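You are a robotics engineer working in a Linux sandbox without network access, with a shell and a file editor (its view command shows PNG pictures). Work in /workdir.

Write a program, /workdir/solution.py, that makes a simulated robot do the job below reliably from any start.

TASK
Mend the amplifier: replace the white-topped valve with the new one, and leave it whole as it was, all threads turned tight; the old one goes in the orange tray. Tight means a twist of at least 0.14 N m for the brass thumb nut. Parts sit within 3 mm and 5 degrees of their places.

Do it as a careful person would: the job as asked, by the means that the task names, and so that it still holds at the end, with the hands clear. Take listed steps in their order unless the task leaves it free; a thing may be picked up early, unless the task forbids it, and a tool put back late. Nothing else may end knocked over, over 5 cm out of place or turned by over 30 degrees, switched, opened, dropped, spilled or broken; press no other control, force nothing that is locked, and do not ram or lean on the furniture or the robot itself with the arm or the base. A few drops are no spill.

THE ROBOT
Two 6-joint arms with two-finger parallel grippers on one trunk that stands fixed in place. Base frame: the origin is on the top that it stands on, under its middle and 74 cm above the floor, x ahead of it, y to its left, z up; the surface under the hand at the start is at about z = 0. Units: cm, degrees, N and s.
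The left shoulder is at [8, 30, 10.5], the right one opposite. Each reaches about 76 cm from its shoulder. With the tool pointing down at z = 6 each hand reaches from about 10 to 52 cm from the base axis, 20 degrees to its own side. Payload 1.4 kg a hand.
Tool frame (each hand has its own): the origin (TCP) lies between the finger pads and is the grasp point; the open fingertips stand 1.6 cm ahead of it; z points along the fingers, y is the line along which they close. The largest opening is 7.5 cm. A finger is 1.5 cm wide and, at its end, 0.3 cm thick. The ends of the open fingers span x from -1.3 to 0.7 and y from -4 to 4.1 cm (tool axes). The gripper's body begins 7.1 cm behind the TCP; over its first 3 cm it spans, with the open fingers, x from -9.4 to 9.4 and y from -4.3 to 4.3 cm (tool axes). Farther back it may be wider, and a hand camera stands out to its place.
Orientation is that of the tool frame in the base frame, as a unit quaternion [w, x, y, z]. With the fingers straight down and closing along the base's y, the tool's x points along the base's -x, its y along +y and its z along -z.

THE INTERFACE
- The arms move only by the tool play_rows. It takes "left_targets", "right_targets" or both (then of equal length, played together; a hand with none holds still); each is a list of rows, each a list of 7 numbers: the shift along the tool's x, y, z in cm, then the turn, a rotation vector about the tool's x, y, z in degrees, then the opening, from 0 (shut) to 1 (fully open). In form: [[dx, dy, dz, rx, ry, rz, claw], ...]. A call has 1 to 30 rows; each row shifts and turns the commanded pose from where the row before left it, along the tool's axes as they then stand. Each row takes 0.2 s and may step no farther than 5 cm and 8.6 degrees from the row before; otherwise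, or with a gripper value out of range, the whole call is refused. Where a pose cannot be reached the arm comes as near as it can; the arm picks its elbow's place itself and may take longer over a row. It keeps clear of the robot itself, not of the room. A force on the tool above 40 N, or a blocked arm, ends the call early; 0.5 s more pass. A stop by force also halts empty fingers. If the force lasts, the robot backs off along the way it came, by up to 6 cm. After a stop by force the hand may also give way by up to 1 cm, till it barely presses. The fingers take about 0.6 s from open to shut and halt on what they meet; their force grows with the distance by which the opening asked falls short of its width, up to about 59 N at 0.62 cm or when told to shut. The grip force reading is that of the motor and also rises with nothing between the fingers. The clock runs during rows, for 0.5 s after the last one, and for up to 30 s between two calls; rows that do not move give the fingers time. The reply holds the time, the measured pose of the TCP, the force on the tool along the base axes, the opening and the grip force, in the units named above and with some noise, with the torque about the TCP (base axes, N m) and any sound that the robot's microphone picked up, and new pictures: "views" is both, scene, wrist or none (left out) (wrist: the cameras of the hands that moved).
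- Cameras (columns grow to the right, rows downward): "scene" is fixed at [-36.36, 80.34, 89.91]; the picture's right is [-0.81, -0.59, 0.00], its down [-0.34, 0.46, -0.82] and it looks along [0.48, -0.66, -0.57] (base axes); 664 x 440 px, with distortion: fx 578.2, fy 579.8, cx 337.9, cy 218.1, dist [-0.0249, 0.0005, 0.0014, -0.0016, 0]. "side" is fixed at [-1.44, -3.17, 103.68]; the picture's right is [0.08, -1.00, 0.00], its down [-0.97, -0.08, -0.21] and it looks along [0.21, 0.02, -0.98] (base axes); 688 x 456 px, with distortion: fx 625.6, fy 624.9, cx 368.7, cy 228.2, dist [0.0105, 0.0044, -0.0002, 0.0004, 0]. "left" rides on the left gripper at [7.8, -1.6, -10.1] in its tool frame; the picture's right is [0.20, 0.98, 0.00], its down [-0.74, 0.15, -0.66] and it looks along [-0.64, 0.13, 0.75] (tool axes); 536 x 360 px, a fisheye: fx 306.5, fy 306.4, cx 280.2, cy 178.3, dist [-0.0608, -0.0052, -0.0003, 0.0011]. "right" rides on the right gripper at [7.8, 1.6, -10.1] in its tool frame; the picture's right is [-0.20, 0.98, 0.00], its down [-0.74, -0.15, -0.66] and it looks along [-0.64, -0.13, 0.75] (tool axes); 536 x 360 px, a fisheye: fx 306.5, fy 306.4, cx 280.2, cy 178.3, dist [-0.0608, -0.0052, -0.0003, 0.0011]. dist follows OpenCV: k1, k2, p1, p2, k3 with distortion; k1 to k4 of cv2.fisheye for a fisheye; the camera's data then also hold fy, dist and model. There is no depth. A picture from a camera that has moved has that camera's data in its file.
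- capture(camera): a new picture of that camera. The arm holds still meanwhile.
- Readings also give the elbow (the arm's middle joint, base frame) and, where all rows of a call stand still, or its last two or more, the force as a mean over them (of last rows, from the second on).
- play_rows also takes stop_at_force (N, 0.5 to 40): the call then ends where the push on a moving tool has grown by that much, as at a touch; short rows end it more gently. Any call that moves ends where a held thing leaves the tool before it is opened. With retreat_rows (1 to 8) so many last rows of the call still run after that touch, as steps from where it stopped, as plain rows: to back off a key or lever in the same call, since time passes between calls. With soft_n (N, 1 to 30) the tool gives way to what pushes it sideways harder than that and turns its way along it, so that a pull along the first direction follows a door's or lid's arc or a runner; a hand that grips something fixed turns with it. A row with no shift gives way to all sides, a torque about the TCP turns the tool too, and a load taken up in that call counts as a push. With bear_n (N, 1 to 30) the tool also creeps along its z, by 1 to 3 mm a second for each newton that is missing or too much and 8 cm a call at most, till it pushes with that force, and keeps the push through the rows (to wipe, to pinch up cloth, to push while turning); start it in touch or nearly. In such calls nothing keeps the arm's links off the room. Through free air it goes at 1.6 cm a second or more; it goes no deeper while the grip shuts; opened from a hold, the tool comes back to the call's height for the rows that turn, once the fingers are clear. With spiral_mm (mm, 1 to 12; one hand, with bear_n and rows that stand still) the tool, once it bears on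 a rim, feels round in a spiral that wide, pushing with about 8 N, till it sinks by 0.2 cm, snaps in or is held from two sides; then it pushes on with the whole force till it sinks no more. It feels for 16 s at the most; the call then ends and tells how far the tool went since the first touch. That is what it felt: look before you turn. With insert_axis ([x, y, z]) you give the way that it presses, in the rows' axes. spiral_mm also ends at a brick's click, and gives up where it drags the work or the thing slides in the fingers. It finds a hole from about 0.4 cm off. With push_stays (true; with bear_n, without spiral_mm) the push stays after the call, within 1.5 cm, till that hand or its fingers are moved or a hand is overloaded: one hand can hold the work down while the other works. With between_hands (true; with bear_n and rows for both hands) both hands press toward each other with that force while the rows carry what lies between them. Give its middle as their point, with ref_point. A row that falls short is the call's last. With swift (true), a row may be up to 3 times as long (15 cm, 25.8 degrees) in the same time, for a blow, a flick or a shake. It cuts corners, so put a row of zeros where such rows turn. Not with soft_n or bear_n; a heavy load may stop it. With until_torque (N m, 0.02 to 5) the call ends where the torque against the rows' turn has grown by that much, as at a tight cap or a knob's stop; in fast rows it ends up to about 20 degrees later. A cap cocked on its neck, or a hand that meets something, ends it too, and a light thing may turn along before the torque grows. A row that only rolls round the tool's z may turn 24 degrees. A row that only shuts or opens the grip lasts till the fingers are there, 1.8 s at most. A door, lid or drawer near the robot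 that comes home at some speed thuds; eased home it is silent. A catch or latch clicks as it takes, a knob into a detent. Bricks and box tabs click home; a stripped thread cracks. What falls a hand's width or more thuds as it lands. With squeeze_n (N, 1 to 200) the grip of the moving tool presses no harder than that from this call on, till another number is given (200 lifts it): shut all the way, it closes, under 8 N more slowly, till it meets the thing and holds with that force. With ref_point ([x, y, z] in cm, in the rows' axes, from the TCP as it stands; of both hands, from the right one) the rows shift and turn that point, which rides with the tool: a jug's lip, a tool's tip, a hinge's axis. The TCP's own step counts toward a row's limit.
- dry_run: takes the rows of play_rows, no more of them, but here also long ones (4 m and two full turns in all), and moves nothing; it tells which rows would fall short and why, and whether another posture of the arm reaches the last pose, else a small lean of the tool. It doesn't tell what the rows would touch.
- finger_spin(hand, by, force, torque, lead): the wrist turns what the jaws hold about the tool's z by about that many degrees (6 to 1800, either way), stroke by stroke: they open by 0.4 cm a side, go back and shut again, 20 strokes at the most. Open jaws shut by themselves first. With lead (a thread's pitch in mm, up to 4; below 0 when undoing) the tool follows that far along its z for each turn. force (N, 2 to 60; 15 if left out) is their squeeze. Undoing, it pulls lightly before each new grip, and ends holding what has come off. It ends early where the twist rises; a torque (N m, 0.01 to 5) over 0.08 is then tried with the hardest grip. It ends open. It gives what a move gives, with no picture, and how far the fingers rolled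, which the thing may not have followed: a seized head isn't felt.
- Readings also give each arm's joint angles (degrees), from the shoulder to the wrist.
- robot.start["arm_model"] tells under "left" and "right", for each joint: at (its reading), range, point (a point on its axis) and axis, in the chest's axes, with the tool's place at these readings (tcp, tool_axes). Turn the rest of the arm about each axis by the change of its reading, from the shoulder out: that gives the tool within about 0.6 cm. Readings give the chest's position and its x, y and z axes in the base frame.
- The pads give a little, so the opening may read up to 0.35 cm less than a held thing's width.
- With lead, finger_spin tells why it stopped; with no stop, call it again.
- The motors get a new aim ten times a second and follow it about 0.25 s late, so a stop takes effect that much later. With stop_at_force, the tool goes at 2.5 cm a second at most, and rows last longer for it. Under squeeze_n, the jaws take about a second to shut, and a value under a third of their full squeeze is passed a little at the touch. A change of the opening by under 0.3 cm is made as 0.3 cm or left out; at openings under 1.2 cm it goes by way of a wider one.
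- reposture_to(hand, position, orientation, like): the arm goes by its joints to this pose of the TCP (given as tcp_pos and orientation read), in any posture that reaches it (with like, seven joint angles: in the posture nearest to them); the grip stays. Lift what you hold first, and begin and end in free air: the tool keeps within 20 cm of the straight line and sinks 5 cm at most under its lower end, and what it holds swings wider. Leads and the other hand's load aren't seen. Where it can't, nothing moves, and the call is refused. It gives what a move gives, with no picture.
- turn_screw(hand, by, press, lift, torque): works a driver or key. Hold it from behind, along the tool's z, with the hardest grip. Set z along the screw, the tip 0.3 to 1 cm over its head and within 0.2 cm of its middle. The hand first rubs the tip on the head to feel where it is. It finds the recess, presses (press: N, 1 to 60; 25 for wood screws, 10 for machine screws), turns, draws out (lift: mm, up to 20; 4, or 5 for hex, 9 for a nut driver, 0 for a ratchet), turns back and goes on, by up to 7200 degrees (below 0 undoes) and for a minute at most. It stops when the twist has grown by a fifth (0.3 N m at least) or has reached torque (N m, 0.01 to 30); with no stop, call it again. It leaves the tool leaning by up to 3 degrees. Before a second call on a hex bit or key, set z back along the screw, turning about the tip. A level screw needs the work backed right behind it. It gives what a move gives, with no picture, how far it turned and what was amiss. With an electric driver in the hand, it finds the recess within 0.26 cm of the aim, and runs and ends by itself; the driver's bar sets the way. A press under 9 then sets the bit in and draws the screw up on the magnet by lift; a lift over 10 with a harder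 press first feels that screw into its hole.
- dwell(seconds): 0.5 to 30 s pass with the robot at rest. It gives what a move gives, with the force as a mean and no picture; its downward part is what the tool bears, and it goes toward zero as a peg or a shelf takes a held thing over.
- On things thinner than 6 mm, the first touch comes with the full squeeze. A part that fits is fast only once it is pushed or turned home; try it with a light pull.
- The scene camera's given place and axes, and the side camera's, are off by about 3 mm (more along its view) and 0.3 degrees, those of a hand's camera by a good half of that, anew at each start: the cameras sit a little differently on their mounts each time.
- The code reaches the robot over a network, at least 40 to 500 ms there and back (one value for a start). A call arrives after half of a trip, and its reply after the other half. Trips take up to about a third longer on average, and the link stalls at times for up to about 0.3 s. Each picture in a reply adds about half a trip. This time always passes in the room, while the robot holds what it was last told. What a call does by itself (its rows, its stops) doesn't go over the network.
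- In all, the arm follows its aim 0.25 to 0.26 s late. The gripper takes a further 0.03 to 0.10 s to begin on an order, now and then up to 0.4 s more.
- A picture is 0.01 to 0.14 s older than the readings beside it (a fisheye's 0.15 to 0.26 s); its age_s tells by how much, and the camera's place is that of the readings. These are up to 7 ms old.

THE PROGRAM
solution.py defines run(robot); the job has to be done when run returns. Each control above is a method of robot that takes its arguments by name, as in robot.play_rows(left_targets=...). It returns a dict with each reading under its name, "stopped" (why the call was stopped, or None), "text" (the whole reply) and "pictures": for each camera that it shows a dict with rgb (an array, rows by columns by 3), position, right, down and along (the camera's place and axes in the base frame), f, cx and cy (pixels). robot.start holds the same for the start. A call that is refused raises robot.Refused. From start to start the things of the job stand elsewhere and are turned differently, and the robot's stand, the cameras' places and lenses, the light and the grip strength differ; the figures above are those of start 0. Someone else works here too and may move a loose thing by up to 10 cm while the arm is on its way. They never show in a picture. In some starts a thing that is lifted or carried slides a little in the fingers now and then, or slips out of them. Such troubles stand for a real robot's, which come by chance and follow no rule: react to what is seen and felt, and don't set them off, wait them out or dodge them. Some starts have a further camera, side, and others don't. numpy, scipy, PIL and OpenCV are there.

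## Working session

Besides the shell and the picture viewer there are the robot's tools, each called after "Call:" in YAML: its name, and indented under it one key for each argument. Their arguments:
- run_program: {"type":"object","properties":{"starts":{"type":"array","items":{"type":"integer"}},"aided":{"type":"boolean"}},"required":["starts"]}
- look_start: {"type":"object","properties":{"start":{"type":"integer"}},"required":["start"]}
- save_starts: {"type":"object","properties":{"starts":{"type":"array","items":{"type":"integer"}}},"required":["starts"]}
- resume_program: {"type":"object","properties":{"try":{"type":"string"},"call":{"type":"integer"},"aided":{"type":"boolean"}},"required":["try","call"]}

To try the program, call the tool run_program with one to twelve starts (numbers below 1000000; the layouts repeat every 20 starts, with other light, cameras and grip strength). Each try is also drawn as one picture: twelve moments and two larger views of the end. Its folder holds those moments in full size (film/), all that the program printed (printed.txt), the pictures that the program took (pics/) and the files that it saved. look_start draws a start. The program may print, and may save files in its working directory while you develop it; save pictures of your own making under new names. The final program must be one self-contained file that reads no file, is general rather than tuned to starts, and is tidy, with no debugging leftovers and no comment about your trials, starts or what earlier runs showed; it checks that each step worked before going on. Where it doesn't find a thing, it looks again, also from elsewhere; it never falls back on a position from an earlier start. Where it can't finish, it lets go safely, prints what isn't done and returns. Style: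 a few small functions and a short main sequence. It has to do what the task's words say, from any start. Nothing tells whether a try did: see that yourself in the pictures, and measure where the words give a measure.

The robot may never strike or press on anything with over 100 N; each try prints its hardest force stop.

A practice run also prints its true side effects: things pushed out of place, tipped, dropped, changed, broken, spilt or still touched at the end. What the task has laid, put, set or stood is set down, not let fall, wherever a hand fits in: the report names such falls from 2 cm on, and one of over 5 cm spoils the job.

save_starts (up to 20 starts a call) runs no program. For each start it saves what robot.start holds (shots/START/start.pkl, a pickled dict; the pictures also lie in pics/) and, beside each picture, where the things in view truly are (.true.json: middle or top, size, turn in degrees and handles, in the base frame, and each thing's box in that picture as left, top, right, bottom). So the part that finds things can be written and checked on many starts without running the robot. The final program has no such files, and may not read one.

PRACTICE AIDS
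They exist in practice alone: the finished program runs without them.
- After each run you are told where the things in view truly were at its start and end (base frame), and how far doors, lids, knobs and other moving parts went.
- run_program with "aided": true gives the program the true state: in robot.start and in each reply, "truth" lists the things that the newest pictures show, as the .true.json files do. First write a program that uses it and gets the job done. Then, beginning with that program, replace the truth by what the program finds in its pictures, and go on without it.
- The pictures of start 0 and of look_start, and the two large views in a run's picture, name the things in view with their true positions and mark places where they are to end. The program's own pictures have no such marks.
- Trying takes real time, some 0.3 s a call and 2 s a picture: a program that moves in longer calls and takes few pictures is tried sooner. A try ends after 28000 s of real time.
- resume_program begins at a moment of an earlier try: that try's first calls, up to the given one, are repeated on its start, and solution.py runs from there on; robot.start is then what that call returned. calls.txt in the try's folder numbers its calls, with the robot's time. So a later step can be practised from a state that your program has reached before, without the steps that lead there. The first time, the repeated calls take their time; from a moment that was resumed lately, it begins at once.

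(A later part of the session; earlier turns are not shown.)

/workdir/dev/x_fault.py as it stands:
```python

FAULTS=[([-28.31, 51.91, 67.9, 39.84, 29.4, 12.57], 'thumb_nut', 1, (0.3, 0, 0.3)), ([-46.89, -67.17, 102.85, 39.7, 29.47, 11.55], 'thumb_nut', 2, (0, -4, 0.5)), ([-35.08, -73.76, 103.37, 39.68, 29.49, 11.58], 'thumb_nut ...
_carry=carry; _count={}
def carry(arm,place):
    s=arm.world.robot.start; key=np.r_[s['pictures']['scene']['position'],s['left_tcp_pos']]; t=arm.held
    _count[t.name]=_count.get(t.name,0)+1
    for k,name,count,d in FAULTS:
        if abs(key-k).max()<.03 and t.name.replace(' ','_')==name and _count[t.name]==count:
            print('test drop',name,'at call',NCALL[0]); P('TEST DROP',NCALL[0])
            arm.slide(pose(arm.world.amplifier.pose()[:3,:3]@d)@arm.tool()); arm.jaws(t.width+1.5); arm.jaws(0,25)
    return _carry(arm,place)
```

```bash
cd /workdir; ls; wc -l src/*.py solution.py; ls runs | tail -15
```

```text
dev
pics
runs
shots
solution.py
src
start0
v
    89 src/a_geom.py
   147 src/b_shapes.py
   259 src/c_vision.py
    66 src/d_kin.py
   237 src/e_arm.py
   107 src/f_colour.py
   159 src/g_world.py
   210 src/h_find.py
   279 src/i_handle.py
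   116 src/j_nuts.py
   151 src/k_job.py
  1879 solution.py
  3699 total
020_start29
020_start32
020_start33
021_start14
021_start17
021_start20
021_start21
021_start22
021_start23
021_start25
021_start27
021_start28
021_start30
021_start31
021_start33
```

```bash
cd /workdir; cat src/k_job.py src/j_nuts.py
```

```text
# ---------------------------------------------------------------- the job

def take_off(world, thing):
    if thing in world.nuts and thing.parent is world.amplifier:
        unscrew(world, thing)
    park(world, thing, thing.middle())


def pick_out_old_valve(world):
    view = look_at(world, world.valves[1].middle(), 26, world.amplifier.pose()[:3, 1] * 0.5 - UP)
    if world.amplifier not in world.match(view, world.assembly()):
        raise Failed("the amplifier is not where it was")
    brightness = [np.median(view.probe(view.tones, apply(valve.pose(), rod(0.8, 7.6, 8.8)))[0][:, 0]) for valve in world.valves]
    P("tops", brightness)  # DEV
    if max(brightness) < np.median(brightness) + 0.1:
        raise Failed("no valve has a white top")
    world.old = world.valves[np.argmax(brightness)]
    for valve in world.valves:
        valve.solids = valve_solids("white" if valve is world.old else "getter")


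def put_in_tray(world, valve):
    def places():
        return world.tray.pose() @ [laid(valve, turned(yaw) @ pose(r=(0, -slope, 0)) @ valve.rests[0] @ turned(roll), TRAY_FLOOR)
                                    for yaw in (-110, -90, -70, 70, 90, 110) for slope in SLOPES for roll in AROUND]

    def liking(goals, grips):
        return -3 * goals[..., 2, 2]

    if valve.parent is not world.tray:
        arm, place = bring(world, valve, places(), valve.grips, liking)
        place = inv(world.tray.pose()) @ place
        carry(arm, world.tray.pose() @ place)
        world.confirm(arm, world.tray)
        set_down(arm, world.tray.pose() @ place)
        find_again(world, valve)
        if valve.parent is not world.tray:
            raise Failed("the old valve did not stay in the tray")


def plug_in(world, valve):
    def liking(goals, grips):
        return steep(goals, grips) - abs(grips[:, 1, 0])

    seat = valve.seat = world.old.seat
    grips = grips_at(UP * 7.3, range(-45, 46, 15), (10, 16, 22, 28))
    arm, _ = bring(world, valve, world.amplifier.pose() @ [seat], grips, liking)
    lower_onto(arm, seat, PIN_LENGTH, PIN_LENGTH - 0.17)
    for force in range(4, 34, 4):
        arm.press(holding(arm, world.amplifier.pose() @ seat), valve.relative()[:3, 3], -force)
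        if misfit(arm, valve, seat)[2, 3] < 0.2:
            break
    arm.press(holding(arm, world.amplifier.pose() @ seat), valve.relative()[:3, 3], -force - 3)
    arm.press(arm.tool(), PAD, 0)
    leave_seated(arm, seat)


def put_guard_on(world, guard):
    seat = guard.seat
    arm, _ = bring(world, guard, world.amplifier.pose() @ [seat], guard.grips, steep)
    lower_onto(arm, seat, STUD_Z - GUARD_Z + 0.2, 1.1)
    arm.slide(holding(arm, world.amplifier.pose() @ raised(seat, -0.1)), 0.2)
    leave_seated(arm, seat)


def put_nut_on(world, nut):
    seat = raised(nut.seat, THREAD)
    if nut.parent is not world.amplifier:
        arm, goal = bring(world, nut, world.amplifier.pose() @ seat @ [turned(yaw) for yaw in AROUND], UPRIGHT_GRIPS, steep)
        seat = inv(world.amplifier.pose()) @ goal
        lower_onto(arm, seat, STUD_Z - GUARD_Z - THREAD, 0.25)
        leave_seated(arm, seat)
    tighten(world, nut)


def withdraw(world):
    """Get the hands clear after a mishap. A thing that is still between the fingers stays there."""
    for arm in sorted(world.arms, key=lambda arm: bool(arm.held)):
        if not arm.held and not arm.opening:
            arm.jaws(min(OPEN, arm.read("gripper_width") + GAP))
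        arm.retreat()


def find_again(world, thing):
    if thing is world.amplifier:
        find_amplifier(world)
    elif thing.parent in world.arms or thing.parent is world.amplifier and still_seated(world, thing):
        return
    elif thing is world.old and white_in_tray(world):
        thing.put(raised(turned(90), TRAY_FLOOR) @ thing.rests[0], parent=world.tray)
    else:
        locate(world, thing)


def check_places(world, suspects):
    """Look again for the suspects and for each thing through which the fixed cameras now see the table."""
    views = [world.view(camera) for camera in world.cameras]
    for thing in (thing for thing in world.placed() if not thing.parent):
        inner = apply(thing.pose(), [solid.centre for solid in thing.solids if solid.hard and solid.seen])
        if any(np.mean(np.prod(view.probe(bare_table(view), inner), 0)) > 0.3 for view in views):
            suspects = [thing, *suspects]
    for thing in world.things:
        if thing in suspects:
            find_again(world, thing)


def persist(world, step, *things):
    """Do a step, and after a mishap do it again from where the things then are."""
    for attempt in range(6):
        P("=====", step.__name__, attempt, "t", world.reading["time"], "call", NCALL[0])  # DEV
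        try:
            if attempt:
                withdraw(world)
            check_places(world, [world.amplifier, *things] + [world.tray] * (step is put_in_tray) if attempt else [])
            return step(world, *things)
        except (Failed, world.robot.Refused) as error:
            P("MISHAP", error, [(f.name, f.lineno) for f in traceback.extract_tb(error.__traceback__)][1:])  # DEV
            trouble = error
    raise Failed(f"{step.__name__.replace('_', ' ')}: {trouble}")


def mend(world):
    wake(world)
    persist(world, look_round)
    for thing in (*world.nuts, world.guard):
        persist(world, take_off, thing)
    persist(world, pick_out_old_valve)
    persist(world, put_in_tray, world.old)
    persist(world, plug_in, world.new)
    persist(world, put_guard_on, world.guard)
    for nut in world.nuts:
        persist(world, put_nut_on, nut)


def stand_back(world):
    """Lay down whatever is still in a hand and draw both hands back."""
    for arm in world.arms:
        if arm.held:
            park(world, arm.held, arm.held.middle())
    withdraw(world)


def run(robot):
    world = World(robot)
    try:
        mend(world)
        print("The new valve is in, the guard is on, both nuts are tight and the old valve lies in the tray.")
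    except (Failed, robot.Refused) as error:
        print(f"The amplifier is not mended; stopped at {error}.")
    with contextlib.suppress(Failed):
        persist(world, stand_back)
# ---------------------------------------------------------------- the thumb nuts

PITCH, THREAD = 0.1, 0.6
TIGHT, IDLE_TWIST = 0.17, 0.09
STROKE_STEP = 8
UPRIGHT_GRIPS = grips_at(NUT_GRIP, AROUND, (9, 13, 17, 21, 26))


def stroke_grips(arm, nut):
    """The longest reachable row of grips round a nut, counterclockwise, in the nut's frame."""
    grips = np.array([grips_at(NUT_GRIP, range(0, 360, STROKE_STEP), [tilt]) for tilt in range(0, 19, 3)])
    fine = arm.margin(nut.pose() @ grips, nut.width + GAP, [nut, arm.world.guard]) > 0.2
    runs = [(k, run) for k, row in enumerate(fine) for run, in ndimage.find_objects(ndimage.label(np.tile(row, 2))[0])]
    k, run = max(runs, key=lambda r: r[1].stop - r[1].start - r[0], default=(0, slice(0)))
    return np.vstack([grips[k], grips[k]])[run]


def come_to_nut(world, nut):
    """Put the open fingers of the arm that can turn a nut farthest round it. Returns the arm and its grip."""
    if max(len(stroke_grips(arm, nut)) for arm in world.arms) < 12:
        size_up(world, nut.middle())
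    arm = max(world.arms, key=lambda arm: len(stroke_grips(arm, nut)) - norm(arm.chain.points[0] - nut.middle()) / 3)
    apart = norm(UPRIGHT_GRIPS[:, None, :2, 1] - stroke_grips(arm, nut)[:, :2, 1]).min(1, initial=2)
    scores = rate(arm, nut, laid(nut, nut.pose(), GUARD_Z + THREAD) @ UPRIGHT_GRIPS) - 20 * apart
    if scores.max() < -20:
        raise Failed("no hand can turn the thumb nut")
    grip = UPRIGHT_GRIPS[best(scores + steep(None, UPRIGHT_GRIPS))]
    world.other(arm).travel(REST)
    reach(arm, nut, grip, UP * nut.lift)
    return arm, grip


def swing_to(arm, nut, grips, k):
    """Turn the open fingers round the nut to one of the grips, and measure how high the nut stands."""
    here = np.argmin(norm(rotvec(inv(arm.tool()) @ nut.pose() @ grips)))
    arm.jaws(nut.width + GAP)
    arm.run_rows(arm.solve(raised(nut.pose(), 0.1) @ grips[[*range(here, k, 2 if k > here else -2), k]]), swift=True)
    nut.loosen([0.01, 0.01, 0.1, 0, 0, 0])
    arm.world.confirm(arm, nut)
    arm.settle(nut.pose() @ grips[k], within=0.17)
    P("stroke", arm.side, len(grips), "h %.2f" % (nut.relative()[2, 3] - GUARD_Z), "t", arm.world.reading["time"])  # DEV
    return nut.relative()[2, 3] - GUARD_Z


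def stroke(arm, nut, grips, way, squeeze):
    """Turn the nut through the grips, following its thread up (way = 1) or down (way = -1)."""
    clamp(arm, nut, squeeze)
    rise = way * PITCH * STROKE_STEP / 360
    arm.run_rows([arm.solve(raised(nut.pose(), rise * k) @ grips[k]) for k in range(1, len(grips))])


def return_to(arm, nut, grips, grip):
    swing_to(arm, nut, grips, np.argmin(norm(rotvec(inv(grip) @ grips))))
    arm.settle(nut.pose() @ grip, within=0.13)


def comes_off(arm, nut):
    """Try to lift the nut off its stud; if it comes, the arm holds it."""
    place, start = nut.relative(), arm.tool()
    take(arm, nut)
    arm.slide(raised(start, 1.3), 0.3)
    if arm.tool()[2, 3] > start[2, 3] + 0.5:
        return True
    arm.slide(start)
    let_go(arm)
    nut.put(place, FLAT * 0.02, arm.world.amplifier)
    return False


def unscrew(world, nut):
    arm, grip = come_to_nut(world, nut)
    heights = []
    for _ in range(70):
        grips = stroke_grips(arm, nut)
        heights.append(swing_to(arm, nut, grips, 0))
        stroke(arm, nut, grips, 1, 40 if heights[-1] < 0.2 else nut.squeeze)
        if min(heights[-3:]) > THREAD - 0.13 or len(heights) % 8 == 0 and heights[-1] < heights[-6] + 0.1:
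            return_to(arm, nut, grips, grip)
            if comes_off(arm, nut):
                arm.slide(raised(arm.tool(), 0.6))
                return world.confirm(arm, nut)
    raise Failed("the thumb nut does not come off")


def twist(arm, nut):
    """The torque (N m) with which a nut resists being screwed on, beyond the friction of the wrist."""
    moment = arm.read("moment") + np.cross(arm.tool()[:3, 3] - nut.middle(), arm.read("force")) / 100
    return moment[2] - IDLE_TWIST


def is_tight(arm, nut, grip):
    """Turn the nut on in small steps with a hard grip, until it proves to be loose or tight."""
    clamp(arm, nut, 45)
    twists = []
    for angle in range(3, 43, 3):
        arm.run_rows([arm.solve(nut.pose() @ turned(-angle) @ grip)])
        twists.append(twist(arm, nut))
        if len(twists) > 3 and not TIGHT / 3 < np.mean(twists[-4:]) < TIGHT:
            break
    P("  twists", np.array(twists))  # DEV
    arm.run_rows([arm.solve(nut.pose() @ turned(-angle - 5) @ grip)])
    return np.mean(twists[-4:]) >= TIGHT


def tighten(world, nut):
    arm, grip = come_to_nut(world, nut)
    for count in range(70):
        grips = stroke_grips(arm, nut)[::-1]
        if swing_to(arm, nut, grips, 0) < 0.17 + count / 400 and is_tight(arm, nut, grips[0]):
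            return_to(arm, nut, grips, grip)
            arm.slide(raised(arm.tool(), nut.lift + THREAD))
            return
        stroke(arm, nut, grips, -1, 16)
    raise Failed("the thumb nut does not get tight")
```

```bash
cd /workdir; cat src/i_handle.py src/h_find.py
```

```text
# ---------------------------------------------------------------- handling things

GAP = 1.4
SLOPES = (0, 10, 20, 28, 34)


def comfort(margin):
    """A score for clearances: room counts only up to a comfortable amount, and none rules a choice out."""
    return np.where(margin > 0, -2 * np.exp(-np.maximum(margin, 0)), -np.inf)


def best(scores):
    return np.unravel_index(np.argmax(scores), np.shape(scores))


def rate(arm, thing, T):
    """Scores for tool poses at which a thing is taken or put down from above."""
    margin = arm.margin(raised(T, 0.6 * (thing is arm.held)), thing.width + GAP, [thing])
    fine = margin > 0
    score = comfort(margin)
    score[fine] += comfort(arm.margin(raised(T[fine], thing.lift), thing.width + GAP, [thing])) / 2
    score[fine] -= norm((arm.solve(T[fine]) - REST) / [500, 500, 500, 900, 300, 500])
    return score


def grip_scores(arm, thing, grips):
    """The grips with which this arm could hold the thing now, and their scores."""
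    if thing.parent in arm.world.arms:
        grip = inv(thing.relative())
        alike = (norm(rotvec(grips @ inv(grip))) < 25) & (norm((grips - grip)[:, :3, 3]) < 1.8)
        return grip[None], np.array([0 if thing is arm.held and alike.any() else -np.inf])
    T = thing.pose() @ grips
    scores = rate(arm, thing, T) - 3 * abs(T[:, 2, 1]) - abs(apply(grips, [PAD])[:, 0, 0])
    if thing.parent:
        scores += -40 * arm.side_force(T) ** 2 if thing.keyed else steep(None, grips)
    else:
        sight = np.linspace((T @ arm.camera.relative())[:, :3, 3], T[:, :3, 3] + T[:, :3, 2], 12)
        scores += 5 * np.minimum(arm.world.distance(sight, [thing], clutter=False).min(0) - 0.5, 0)
    return grips, scores


def plan_direct(arm, thing, goals, grips, liking):
    """(score, arm, grip, goal) for the best way in which one arm brings the thing to one of the goals."""
    grips, scores = grip_scores(arm, thing, grips)
    ranked = np.argsort(-scores)[:max(1, np.isfinite(scores).sum())]
    usable = np.r_[ranked[:30], ranked[30::len(ranked) // 50 + 1]]
    grips = grips[usable]
    scores = scores[usable] + rate(arm, thing, goals[:, None] @ grips) + liking(goals[:, None], grips)
    goal, grip = best(scores)
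    return scores[goal, grip], arm, grips[grip], goals[goal]


def plan_handover(giver, thing, goals, grips, liking):
    """(score, giver, its grip, the thing's pose where the hands meet, the other hand's grip)."""
    world, taker, width = giver.world, giver.world.other(giver), thing.width + GAP
    firsts, first_scores = grip_scores(giver, thing, thing.grips)
    second_scores = (rate(taker, thing, goals[:, None] @ grips) + liking(goals[:, None], grips)).max(0)
    a, b = np.argsort(-first_scores)[:80], np.argsort(-second_scores)[:60]
    mine, theirs = giver.bulk(width), taker.bulk(width)
    apart = gaps(apply(firsts[a, None], mine[:, :3]), mine[:, 3], apply(grips[None, b], theirs[:, :3]), theirs[:, 3])
    pairs = first_scores[a, None] + second_scores[b] + comfort(apart - 1.3)
    meetings = random_poses(world.rng, 4000, (12, -22, 7), (42, 22, 32))
    filled = apply(meetings, thing.balls[:, :3])
    meetings = meetings[(np.minimum(world.distance(filled, [thing]), filled[..., 2]) - thing.balls[:, 3]).min(1) > 3]
    plans = [(-np.inf,)]
    for i, j in zip(*np.unravel_index(np.argsort(-pairs, None)[:min(40, np.isfinite(pairs).sum())], pairs.shape)):
        first, second = meetings @ firsts[a[i]], meetings[:, None] @ [grips[b[j]], raised(grips[b[j]], 4.5)]
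        room = np.minimum(giver.chain.room(giver.solve(first)), taker.chain.room(taker.solve(second)).min(1))
        for k in sorted(np.flatnonzero(room > 6), key=lambda k: first[k, 2, 3] - min(room[k], 14))[:8]:
            margin = min(giver.margin(first[k] @ [pose(), pose(UP * -4)], width, [thing], taker.limbs(taker.solve(second[k, 0]))).min(),
                         taker.margin(second[k], width, [thing], giver.limbs(giver.solve(first[k]))).min())
            plans.append((pairs[i, j] + comfort(margin - 1.5) - first[k, 2, 3] / 50, giver, firsts[a[i]], meetings[k], grips[b[j]]))
    return max(plans, key=lambda plan: plan[0])


def clamp(arm, thing, squeeze):
    """Shut the fingers on a thing and check its width."""
    if abs(arm.jaws(0, squeeze) - thing.width + 0.15) > 0.4:
        arm.jaws(thing.width + GAP)
        raise Failed(f"the fingers missed the {thing.name}")


def reach(arm, thing, grip, way):
    """Put the open fingers round a thing, coming from this far away (a vector) and looking at it twice."""
    arm.opening = thing.width + GAP
    arm.travel(arm.solve(pose(way) @ thing.pose() @ grip))
    arm.world.confirm(arm, thing)
    arm.settle(pose(way) @ thing.pose() @ grip, within=0.3)
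    arm.settle(pose(way * 0.1) @ thing.pose() @ grip, within=0.3)
    arm.world.confirm(arm, thing)
    arm.settle(thing.pose() @ grip, within=0.13)


def take(arm, thing):
    clamp(arm, thing, thing.squeeze)
    thing.move_to(arm, [0.12, 0.12, 0.12, 1.5, 1.5, 2])
    arm.held = thing


def let_go(arm):
    thing, arm.held = arm.held, None
    thing.move_to(None, [0.2, 0.2, 0.2, 3, 3, 3])
    arm.jaws(thing.width + GAP)


def holding(arm, T):
    """The tool pose that brings the held thing to a pose."""
    return T @ inv(arm.held.relative())


def pull_out(arm):
    """Pull the held valve straight up, ever harder, until it is out of its socket."""
    start = arm.tool()
    for height in np.arange(0.8, 7, 0.4):
        arm.run_rows(arm.solve(np.array([raised(start, height - 0.2), raised(start, height)])))
        P("pull %.1f" % height, arm.tool()[:3, 3] - start[:3, 3], rotvec(inv(start) @ arm.tool()), arm.read("force"))  # DEV
        if arm.tool()[2, 3] > start[2, 3] + PIN_LENGTH:
            return


def pick(arm, thing, grip):
    world, plugged = arm.world, thing.keyed and thing.parent
    world.other(arm).travel(REST)
    reach(arm, thing, grip, UP * thing.lift)
    take(arm, thing)
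    above = raised(arm.tool(), thing.lift)
    if plugged:
        pull_out(arm)
    arm.slide(above, 0.4)
    world.confirm(arm, thing)


def hand_over(giver, thing, meeting, grip):
    taker = giver.world.other(giver)
    taker.travel(REST)
    giver.travel(giver.solve(holding(giver, meeting)))
    giver.world.confirm(giver, thing)
    reach(taker, thing, grip, thing.pose()[:3, 2] * 4.5)
    take(taker, thing)
    giver.held = None
    giver.jaws(thing.width + GAP)
    giver.slide(giver.tool() @ pose(UP * -4))
    giver.travel(REST)
    giver.world.confirm(taker, thing)


def bring(world, thing, goals, grips, liking, may_turn=True):
    """Get a thing into a hand with one of these grips, so that it can go to one of the goals. Returns arm and goal."""
    for _ in range(6):
        if thing is world.new and not thing.parent:
            find_roll(world, thing)
        score, arm, grip, goal = max((plan_direct(arm, thing, goals, grips, liking) for arm in world.arms), key=lambda plan: plan[0])
        P("direct", thing.name, "%.2f" % score, arm.side, grip[:3, 3], "tilt %.0f" % (180 - lean(grip)), goal[:3, 3], "lean %.0f" % lean(goal))  # DEV
        if np.isfinite(score) and arm.held:
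            return arm, goal
        if np.isfinite(score):
            pick(arm, thing, grip)
            continue
        plans = [plan_handover(arm, thing, goals, grips, liking) for arm in world.arms if may_turn and not thing.round]
        score, *plan = max(plans, key=lambda plan: plan[0], default=[score])
        P("handover", score, plan and (plan[0].side, "tilt %.0f cam %.1f" % (180 - lean(plan[1]), plan[1][2, 0]), plan[2][:3, 3], plan[2][:3, 2], "tilt %.0f yaw %.0f" % (180 - lean(plan[3]), heading(plan[3][:3, 0]))))  # DEV
        if np.isfinite(score) and plan[0].held:
            hand_over(plan[0], thing, *plan[2:])
        elif np.isfinite(score):
            pick(plan[0], thing, plan[1])
        elif may_turn:
            park(world, thing, goals[0, :3, 3])
        else:
            break
    size_up(world, goals[0, :3, 3] if thing.parent in world.arms else thing.middle())
    raise Failed(f"no way to bring the {thing.name} to its place")


def set_down(arm, place):
    thing = arm.held
    arm.settle(holding(arm, raised(place, 0.6)), within=0.2)
    arm.slide(holding(arm, raised(place, -0.1)), 0.25)
    let_go(arm)
    arm.slide(raised(arm.tool(), thing.lift))


def carry(arm, place):
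    """Carry the held thing to above a pose."""
    arm.world.other(arm).travel(REST)
    arm.travel(arm.solve(holding(arm, raised(place, arm.held.lift))))
    return arm.world.confirm(arm, arm.held)


def laid(thing, T, floor=0.0):
    """A pose moved up or down until the thing just touches a floor."""
    return raised(T, floor - apply(T, thing.corners())[:, 2].min())


def park(world, thing, near):
    """Lay a thing on a free piece of the table near a point, well clear of tall things and if possible the right way up."""
    def gap(places):
        return (world.distance(apply(places, thing.balls[:, :3]), [thing]) - thing.balls[:, 3]).min(-1)

    def liking(places, grips):
        spots, up = places[..., :3, 3], places[..., 2, 2]
        room = np.minimum(gap(places), 7) + np.minimum(world.distance(spots + UP * 24), 19) + np.minimum(spots[..., 0], 25) / 2
        settled = -abs(up) if thing.keyed else up - abs(up) * norm(places[..., :2, 2])
        return room / 5 - norm((spots - near)[..., :2]) / 30 + 7 * settled

    def somewhere(rest):
        tipped = turned(rng.uniform(0, 360)) @ pose(r=(0, -rng.choice(slopes), 0))
        return laid(thing, pose(rng.uniform((12, -40, 0), (45, 40, 0))) @ tipped @ rest @ turned(rng.choice(rolls)))

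    rng = world.rng
    slopes, rolls = ([0], [0]) if thing is world.guard else (SLOPES if thing.keyed else SLOPES[:3], AROUND)
    places = np.array([somewhere(thing.rests[k % 2 * rng.integers(len(thing.rests))]) for k in range(4000)])
    arm, place = bring(world, thing, places[gap(places) > 1.5][:700], thing.grips, liking, may_turn=False)
    carry(arm, place)
    set_down(arm, place)
    if place[2, 2] < 0.999 or not recognise(world, [world.view(arm.camera)], thing, [place]):
        locate(world, thing)


def line_up(arm, seat, within=0.07):
    """Bring the held thing to a pose on the amplifier, as the camera sees both."""
    world, thing = arm.world, arm.held
    for _ in range(4):
        arm.settle(holding(arm, world.amplifier.pose() @ seat), thing.relative()[:3, 3], within * 0.8, 8)
        error = misfit(arm, thing, seat)
        if norm(error[:3, 3] * [1, 1, 0.4]) < within and norm(rotvec(error)) < 1:
            break


def misfit(arm, thing, seat):
    """The pose of a thing, seen anew, in the frame of its seat on the amplifier."""
    if not set(arm.world.confirm(arm, thing)) & set(arm.world.assembly()):
        raise Failed("the amplifier is not where it was")
    error = inv(arm.world.amplifier.pose() @ seat) @ thing.pose()
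    P("   misfit", error[:3, 3], rotvec(error), arm.read("force"))  # DEV
    return error


def lower_onto(arm, seat, rim, enough):
    """Lower the held thing onto its seat until it is below the height `enough`; off its mark it stops at `rim`.

    A thing that will not go in is laid down, so that it is taken afresh.
    """
    world, thing = arm.world, arm.held
    carry(arm, world.amplifier.pose() @ seat)
    for attempt in range(9):
        aside = pose(turned(137.5 * attempt)[:3, 0] * 0.07 * np.sqrt(max(0, attempt - 1)))
        line_up(arm, aside @ raised(seat, rim + 0.3))
        arm.slide(holding(arm, world.amplifier.pose() @ aside @ raised(seat, rim - 0.9)), 0.15)
        height = apply(misfit(arm, thing, seat), thing.ends)[:, 2].max()
        P(" lowered", thing.name, attempt, round(height, 2))  # DEV
        if height < enough:
            return
        if thing.round or height > rim:
            sight = thing.middle() - arm.camera.pose()[:3, 3]
            thing.local = pose(sight @ arm.tool()[:3, :3] / sight[2] * (rim - height) * 0.7) @ thing.local
        arm.slide(raised(arm.tool(), 0.5), 0.25)
    arm.slide(holding(arm, world.amplifier.pose() @ raised(seat, thing.lift)))
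    park(world, thing, thing.middle())
    raise Failed(f"the {thing.name} does not go in")


def leave_seated(arm, seat):
    """Check that the held thing sits in its place on the amplifier, let go of it and see that it stays."""
    thing = arm.held
    if apply(misfit(arm, thing, seat), thing.ends)[:, 2].max() > 0.3:
        raise Failed(f"the {thing.name} does not sit in its place")
    let_go(arm)
    thing.put(seat, FLAT * 0.05, arm.world.amplifier)
    arm.slide(raised(arm.tool(), thing.lift))
    if norm(apply(misfit(arm, thing, seat), thing.ends) - thing.ends).max() > 0.25:
        raise Failed(f"the {thing.name} did not stay in its place")


def steep(goals, grips):
    """A liking for grips with the wrist right above the thing, so that pulling and pushing do not bend it."""
    off = norm(grips[:, 2, :3] - unit([-0.22, 0, -1]))
    return np.where(off < 0.33, -20 * off ** 2, -np.inf)


# ---------------------------------------------------------------- finding things

SPOTS = np.array([(36, 22, 0), (20, 20, 0), (40, 4, 0), (20, -20, 0), (36, -22, 0), (40, -4, 0), (10, 0, 0), (28, 38, 0), (28, -38, 0)])


def viewpoint(arm, target, distance, direction, count=15000):
    """The best posture for looking at a point from about this distance and direction, and a score for it."""
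    world, eyes = arm.world, random_poses(arm.world.rng, count)
    spot, far = unit(world.rng.uniform((-0.17, -0.33, 1), (0.17, -0.17, 1), (count, 3))), world.rng.uniform(1, 1.5, count)
    along = np.einsum("nij,nj->ni", eyes[:, :3, :3], spot)
    eyes[:, :3, 3] = target - along * far[:, None] * distance
    T = eyes @ inv(arm.camera.relative())
    q = np.nan_to_num(arm.solve(T))
    score = 5 * along @ unit(direction) - 2 * far - norm(q - arm.joints) / 600 - 9 * (arm.chain.room(q) < 6)
    k = np.argsort(-score)[:700]
    sight = world.distance(target - along[k, None] * np.arange(7, distance, 2)[:, None], clutter=False).min(1)
    cramped = (arm.margin(T[k], OPEN) < 2.5) | (apply(T[k], arm.bulk(OPEN)[:, :3])[..., 2].min(1) < 8.5)
    score = score[k] + np.minimum(sight, 3) / 2 - 9 * cramped
    return q[k[score.argmax()]], score.max()


def look_at(world, target, distance, direction=-UP, arms=None):
    """A view of a point with the camera of a free hand, or the nearest to it that can be had."""
    choices = [(*viewpoint(arm, target, distance, direction), arm) for arm in arms or world.arms if not arm.held]
    posture, score, arm = max(choices, key=lambda choice: choice[1])
    P("  viewpoint", arm.side, target, "%.1f" % score)  # DEV
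    if score > 0:
        world.other(arm).travel(REST)
        arm.opening = OPEN
        arm.travel(posture)
    return world.view(arm.camera)


def survey(world, spots, fixed=True):
    """Views of the table by the fixed cameras and from above some spots, for finding things in them."""
    views = []
    for view in itertools.chain(map(world.view, world.cameras * fixed), (look_at(world, spot, 32) for spot in spots)):
        world.match(view, world.assembly())
        view.depth = depth_image(view, world.scene())
        views.append(view)
        world.chart([view])
    return views


def size_up(world, point):
    """Look at a point from all round, to learn how much room there is beside it."""
    for yaw in range(0, 360, 60):
        world.chart([look_at(world, point, 32, turned(yaw)[:3, 0] * 0.6 - UP)])


def try_pose(thing, stills, T, doubt):
    """Fit a thing from a rough pose to views, each with its scene. Returns a score, the pose and the doubt."""
    for much in (1.3, 0.5, 0.3):
        thing.put(T)
        thing.loosen(doubt * much, pose(thing.middle()))
        for view, _ in stills:
            view.camera.put(view.eye, [0.1, 0.1, 0.1, 0.3, 0.3, 0.3])
        shares, lengths = np.transpose([fit(view, [thing], [thing, *scene], thing.belief)[0] for view, scene in stills])
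        T = thing.pose()
    sunk = apply(T, thing.corners())[:, 2].min() < -0.7
    bore = np.mean([bore_score(view, thing) - 0.3 for view, _ in stills]) if thing.name == "thumb nut" else 0
    return shares @ lengths / np.sum(lengths + 10) + 0.25 * bore - 0.06 * doubt[2] - sunk, T, doubt


def recognise(world, views, thing, poses, askew=False):
    """Put the thing at the best fitting of some rough poses, which it may also be lying askew of.

    The views are taken one by one. Returns whether they bear it out.
    """
    thing.put(poses[0])
    twin, stills, trials = thing.twin(Belief()), [], [(0, T, FLAT) for T in poses]
    if askew:
        trials += [(0, raised(T, 1) @ pose(r=tilt), ASKEW) for T in poses[:2] for tilt in itertools.product((-20, 0, 20), (-6, 6), [0])]
    thing.local = None
    for view in views:
        stills.append((copy.copy(view), [other.twin(Belief()) for other in world.scene() if other is not thing]))
        stills[-1][0].camera = view.camera.twin(twin.belief)
        trials = [try_pose(twin, stills, T, doubt) for _, T, doubt in trials]
        score, T, doubt = max(trials, key=lambda trial: trial[0])
        P("recognise", thing.name, np.array([t[0] for t in trials]), T[:3, 3], "lean %.0f" % lean(T))  # DEV
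        if score < (0.36 if thing is world.amplifier else 0.45):
            return False
        thing.put(T)
    thing.loosen(doubt * 0.3, pose(thing.middle()))
    world.match(view, [thing])
    world.chart([view])
    return True


def identify(world, thing, views):
    """Take a close look at the likely places of a thing until it is found, from all sides if it may have fallen."""
    places, directions = [place @ thing.rests for place in candidates(views, thing)], [-UP]
    if thing.seat is not None:
        places.append(world.amplifier.pose() @ [thing.seat, raised(thing.seat, THREAD)])
        directions = [turned(yaw)[:3, 0] * 0.8 - UP for yaw in (0, 120, 240)]
    for poses in places:
        close = (look_at(world, apply(poses[0], thing.corners().mean(0)), 19 + norm(np.ptp(thing.corners(), axis=0)) / 2, way) for way in directions)
        looks = [[view] for view in views] if thing is world.amplifier else [close]
        if any(recognise(world, look, thing, poses, thing.seat is not None and not thing.round) for look in looks):
            return True
    thing.local = None
    return False


def find_roll(world, valve):
    """Find how a lying valve is turned about its axis, from three views of its pins."""
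    scores, scene = np.zeros(60), [valve, *world.hands]
    for side in (-0.35, 0, 0.35):
        axis, tips = valve.pose()[:3, 2:].T
        view = look_at(world, tips, 22, 0.6 * axis + side * np.cross(UP, axis) - UP)
        world.doubt(valve, 5)
        if not world.match(view, [valve]):
            raise Failed(f"the {valve.name} is not where it was")
        local, saved = valve.relative(), world.belief.save()
        for k in range(60):
            valve.put(local @ turned(6 * k))
            world.doubt(valve, 3)
            fit(view, [valve], scene, world.belief)
            scores[k] += roll_score(view, valve, scene)
            world.belief.restore(saved)
        valve.put(local)
        P("roll", sorted(((round(v), 6 * k) for k, v in enumerate(scores) if v >= max(scores[k - 1], scores[k - 59])), reverse=True)[:4], (inv(valve.pose()) @ view.eye)[:3, 3])  # DEV
    valve.put(local @ turned(6 * scores.argmax()), [0, 0, 0, 0, 0, 4])
    world.doubt(valve, 5)


def locate(world, thing):
    """Look for a thing on the table, first round where it was last."""
    last = pose(SPOTS[6]) if thing.local is None else thing.pose()
    spots = [last[:3, 3] * [1, 1, 0], *sorted(SPOTS, key=lambda spot: norm(spot - last[:3, 3]))]
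    thing.local, thing.parent, views = None, None, []
    for part in (spots[:1], spots[1:4], spots[4:]):
        views += survey(world, part, fixed=not views)
        if identify(world, thing, views):
            if thing is world.guard and thing.pose()[:3, 0] @ last[:3, 0] < 0:
                thing.put(thing.pose() @ turned(180), FLAT * 0.2)
            return
    raise Failed(f"the {thing.name} is nowhere to be seen")


def still_seated(world, thing):
    """Whether a look from one of two sides shows the thing in its place on the amplifier."""
    ways = world.amplifier.pose()[:3, 1] * [[0.6], [-0.6]] - UP
    return any(thing in world.match(look_at(world, thing.middle(), 23, way), world.assembly()) for way in ways)


def white_in_tray(world):
    """Whether a look into the tray shows the white top of the old valve."""
    view = look_at(world, world.tray.middle(), 27)
    world.doubt(world.tray, 10)
    if not world.match(view, [world.tray]):
        raise Failed("the tray is not where it was")
    inside = apply(world.tray.pose(), np.mgrid[-3.5:3.6:0.25, -5.5:5.6:0.25, 2.5:3].reshape(3, -1).T)
    brightness, redness, _, depth = view.probe(np.dstack([view.tones, depth_image(view, world.hands)]), inside)[0].T
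    area = np.sum((redness < 0.2) & (brightness > np.median(brightness)) & (depth > 20)) * 0.25 ** 2
    P("white area", area)  # DEV
    return area > 2.5


def find_amplifier(world):
    """Find the amplifier with the fixed cameras, swinging the arms aside where they hide it."""
    parts = {thing: thing.relative() for thing in world.assembly()[1:]}
    for swing in (0, -30, 25):
        for thing in (world.amplifier, *parts):
            thing.local = None
        for arm in world.arms:
            arm.travel(REST + np.eye(6)[0] * swing)
        if identify(world, world.amplifier, survey(world, [])):
            for thing, place in parts.items():
                thing.put(place, FLAT * 0.02, world.amplifier)
            return
    raise Failed("the amplifier is nowhere to be seen")


def calibrate(world, arm):
    """Learn the errors of an arm from views of the amplifier."""
    inward = -np.sign(arm.chain.points[0, 1])
    views = ((0.5, 0.5 * inward, -1), (0, 0, -1), (-0.4, 0.5 * inward, -1))
    found = [world.match(look_at(world, world.amplifier.middle(), 29, direction, [arm]), world.assembly()) for direction in views]
    if sum(world.amplifier in seen for seen in found) < 2:
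        raise Failed(f"the {arm.side} camera does not see the amplifier")


def look_round(world):
    find_amplifier(world)
    for part in (world.guard, *world.nuts, *world.valves):
        part.put(part.seat, FLAT * 0.025 * (not part.keyed), world.amplifier)
    for arm in world.arms[::-1]:
        calibrate(world, arm)
    views = survey(world, SPOTS[:6])
    identify(world, world.holder, views)
    for thing in (world.new, world.tray):
        if not identify(world, thing, views):
            locate(world, thing)


def wake(world):
    """Learn the cameras' colours and mounts from the first pictures, and draw the hands back and up."""
    for camera in world.cameras + [arm.camera for arm in world.arms]:
        picture = world.robot.start["pictures"][camera.name]
        camera.cast = colour_cast(world.view(camera, picture))
        if camera.parent:
            world.match(world.view(camera, picture), [camera.parent.hand])
        else:
            world.heights = carve(world.heights, world.view(camera, picture))
    for arm in world.arms:
        arm.slide(pose((-8, 0, 2)) @ arm.tool(), 2)
        arm.travel(REST)
```

```bash
cd /workdir; cat dev/build.py dev/hooks.py dev/mkfault.py dev/fakeall.sh
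```

```text
"""build.py [experiment.py] [checkpoint.pkl] | build.py final"""
import sys,glob,base64,zlib,pickle
a=sys.argv[1:]
src=''.join(open(f).read() for f in sorted(glob.glob('/workdir/src/[a-z]_*.py')))
if a==['final']:
    src=''.join(l for l in src.splitlines(True) if '# DEV' not in l).rstrip()+'\n'
else:
    for x in a:
        if x.endswith('.py'): src+=open(x).read()+'\n'
        else: src+='CKPT=%r\n'%base64.b64encode(zlib.compress(open(x,'rb').read())); print('resume at call',pickle.load(open(x,'rb'))['n'])
    src+=open('/workdir/dev/hooks.py').read()
compile(src,'s','exec'); open('/workdir/solution.py','w').write(src)
# ---- DEV hooks
import pickle, traceback, time, resource
np.set_printoptions(precision=2, suppress=True, linewidth=200)
LOG=[dict(n=0)]; NCALL=[0]; OUT=open('log.txt','w')
PK=open('log.pkl','wb')
def _flush():
    pickle.dump(LOG.pop(),PK); PK.flush()
def P(*a):
    print(*a,file=OUT,flush=True)
    if a[0]=='MISHAP': print('#%d'%NCALL[0],a[1])
def _notes(r): return [l for l in r['text'].split('\n') if not l.startswith(('left_','right_','chest','time','stops so far')) and 'joints allow' not in l and l not in('taken','')]
def _state(w):
    T=w.things+[t for a in w.arms for t in (a.foot,a.camera,a.hand)]+w.cameras
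    ref=lambda p: None if p is None else ('arm',w.arms.index(p)) if p in w.arms else ('thing',T.index(p))
    return dict(heights=w.heights.astype(np.int8),casts=[t.cast for t in T],old=ref(w.old),mean=w.belief.mean.copy(),cov=w.belief.cov.astype(np.float32),things=[(t.local,ref(t.parent)) for t in T],
        arms=[dict(aim=a.aim,command=a.command,bias=a.bias,opening=a.opening,adrift=a.adrift,held=ref(a.held)) for a in w.arms],
        reading={k:v for k,v in w.reading.items() if k not in('pictures','arm_model')})
def _restore(w,s):
    T=w.things+[t for a in w.arms for t in (a.foot,a.camera,a.hand)]+w.cameras
    de=lambda p: None if p is None else (w.arms if p[0]=='arm' else T)[p[1]]
    w.belief.mean,w.belief.cov=s['mean'].copy(),s['cov'].astype(float)+1e-6*np.eye(len(s['cov']))
    for t,(l,p) in zip(T,s['things']): t.local,t.parent=l,de(p)
    w.reading.update(s['reading']); w.heights=s['heights'].astype(int); w.old=de(s['old'])
    for t,c in zip(T,s['casts']): t.cast=c
    for v in w.valves*bool(w.old): v.solids=valve_solids('white' if v is w.old else 'getter')
    for a,d in zip(w.arms,s['arms']):
        a.__dict__.update(d); a.held=de(d['held']); a.joints=a.chain.solve(tool_pose(w.reading,a.side)); a.hand.solids=hand_solids(round(float(a.read('gripper_width')),1))
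def _trace(w,control,args,r):
    NCALL[0]+=1
    _flush()
    LOG.append(dict(n=NCALL[0],control=control,args=args,cpu=time.process_time(),reply={k:v if k!='pictures' else {c:dict(p,rgb=None) for c,p in v.items()} for k,v in r.items() if k!='arm_model'}))
    n=_notes(r)
    if n or r['stopped']: P('  #%d'%NCALL[0],control,r.get('time'),n or r['stopped'])
def _note(w,view,things,sh,ln):
    res=list(zip(sh,ln)); arm=view.camera.parent
    LOG[-1].setdefault('fits',[]).append(dict(state=_state(w),things=[w.things.index(t) if t in w.things else -1 for t in things],res=res,
        uv=view.last[0].pixels().astype(np.float32) if hasattr(view,'last') else np.zeros((0,2)),good=((abs(view.last[1])<1)&(view.last[2]>.2)) if hasattr(view,'last') else []))
    P('  #%d look'%NCALL[0],view.camera.name[:2],' '.join('%s %.2f/%d'%(t.name.split()[-1][:5],*x) for t,x in zip(things,res)))
World.say=lambda w,*a:P(*a); World.trace=_trace; World.note=_note
def checkpoint(w,name):
    P('== checkpoint',name,'call',NCALL[0],'t',w.reading['time'])
    st={k:v for k,v in w.robot.start.items()} if 'START' not in globals() else START
    st=dict(st,pictures={c:{k:v for k,v in p.items() if k!='rgb'} for c,p in st['pictures'].items()})
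    pickle.dump(dict(state=_state(w),start=st,n=NCALL[0]),open('ck_%s.pkl'%name,'wb'))
def resumed(robot):
    global START
    import base64,zlib
    ck=pickle.loads(zlib.decompress(base64.b64decode(CKPT))); START=ck['start']
    class R: start=START
    w=World(R); w.robot=robot; _restore(w,ck['state']); w.chart([]); w.reading.update(robot.start); NCALL[0]=ck['n']
    return w
def truth(w,name): return [t for t in w.reading.get('truth',[]) if t['name']==name and 'centre' in t]
def tshow(w,name): P('   truth',name,[(t['centre'],t['yaw'],t['tilt']) for t in truth(w,name)])
_run=run
def run(robot):
    LOG[0]['start']=robot.start
    try: _run(robot)
    except Exception: P(traceback.format_exc()); print(traceback.format_exc()[-400:])
    finally: _flush(); P('cpu %.0f s, memory %.0f MB'%(time.process_time(),resource.getrusage(0).ru_maxrss/1000))
"""mkfault.py START:name:count:dx,dy,dz ... -> x_fault.py (drops the held thing at its count-th carry, after a shift)"""
import sys,pickle,numpy as np
F=[]
for a in sys.argv[1:]:
    n,name,count,d=a.split(':'); s=pickle.load(open(f'/workdir/shots/{n}/start.pkl','rb'))
    F.append((list(map(float,s['pictures']['scene']['position']))+list(map(float,s['left_tcp_pos'])),name,int(count),eval(d)))
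print(F)
open('x_fault.py','w').write(f'''
FAULTS={F!r}
_carry=carry; _count={{}}
def carry(arm,place):
    s=arm.world.robot.start; key=np.r_[s['pictures']['scene']['position'],s['left_tcp_pos']]; t=arm.held
    _count[t.name]=_count.get(t.name,0)+1
    for k,name,count,d in FAULTS:
        if abs(key-k).max()<.03 and t.name.replace(' ','_')==name and _count[t.name]==count:
            print('test drop',name,'at call',NCALL[0]); P('TEST DROP',NCALL[0])
            arm.slide(pose(arm.world.amplifier.pose()[:3,:3]@d)@arm.tool()); arm.jaws(t.width+1.5); arm.jaws(0,25)
    return _carry(arm,place)
''')
cd /workdir/dev; export OMP_NUM_THREADS=1 OPENBLAS_NUM_THREADS=1
echo ${@:-$(seq 0 19)} | tr ' ' '\n' | xargs -P2 -I{} sh -c 'echo "{}: $(timeout 280 python3 fake.py {} 1 2>&1 | grep -v withdraw | cut -c1-90 | tail -3 | sed "s/The new valve is in.*/OK/" | tr "\n" " ")"'
```

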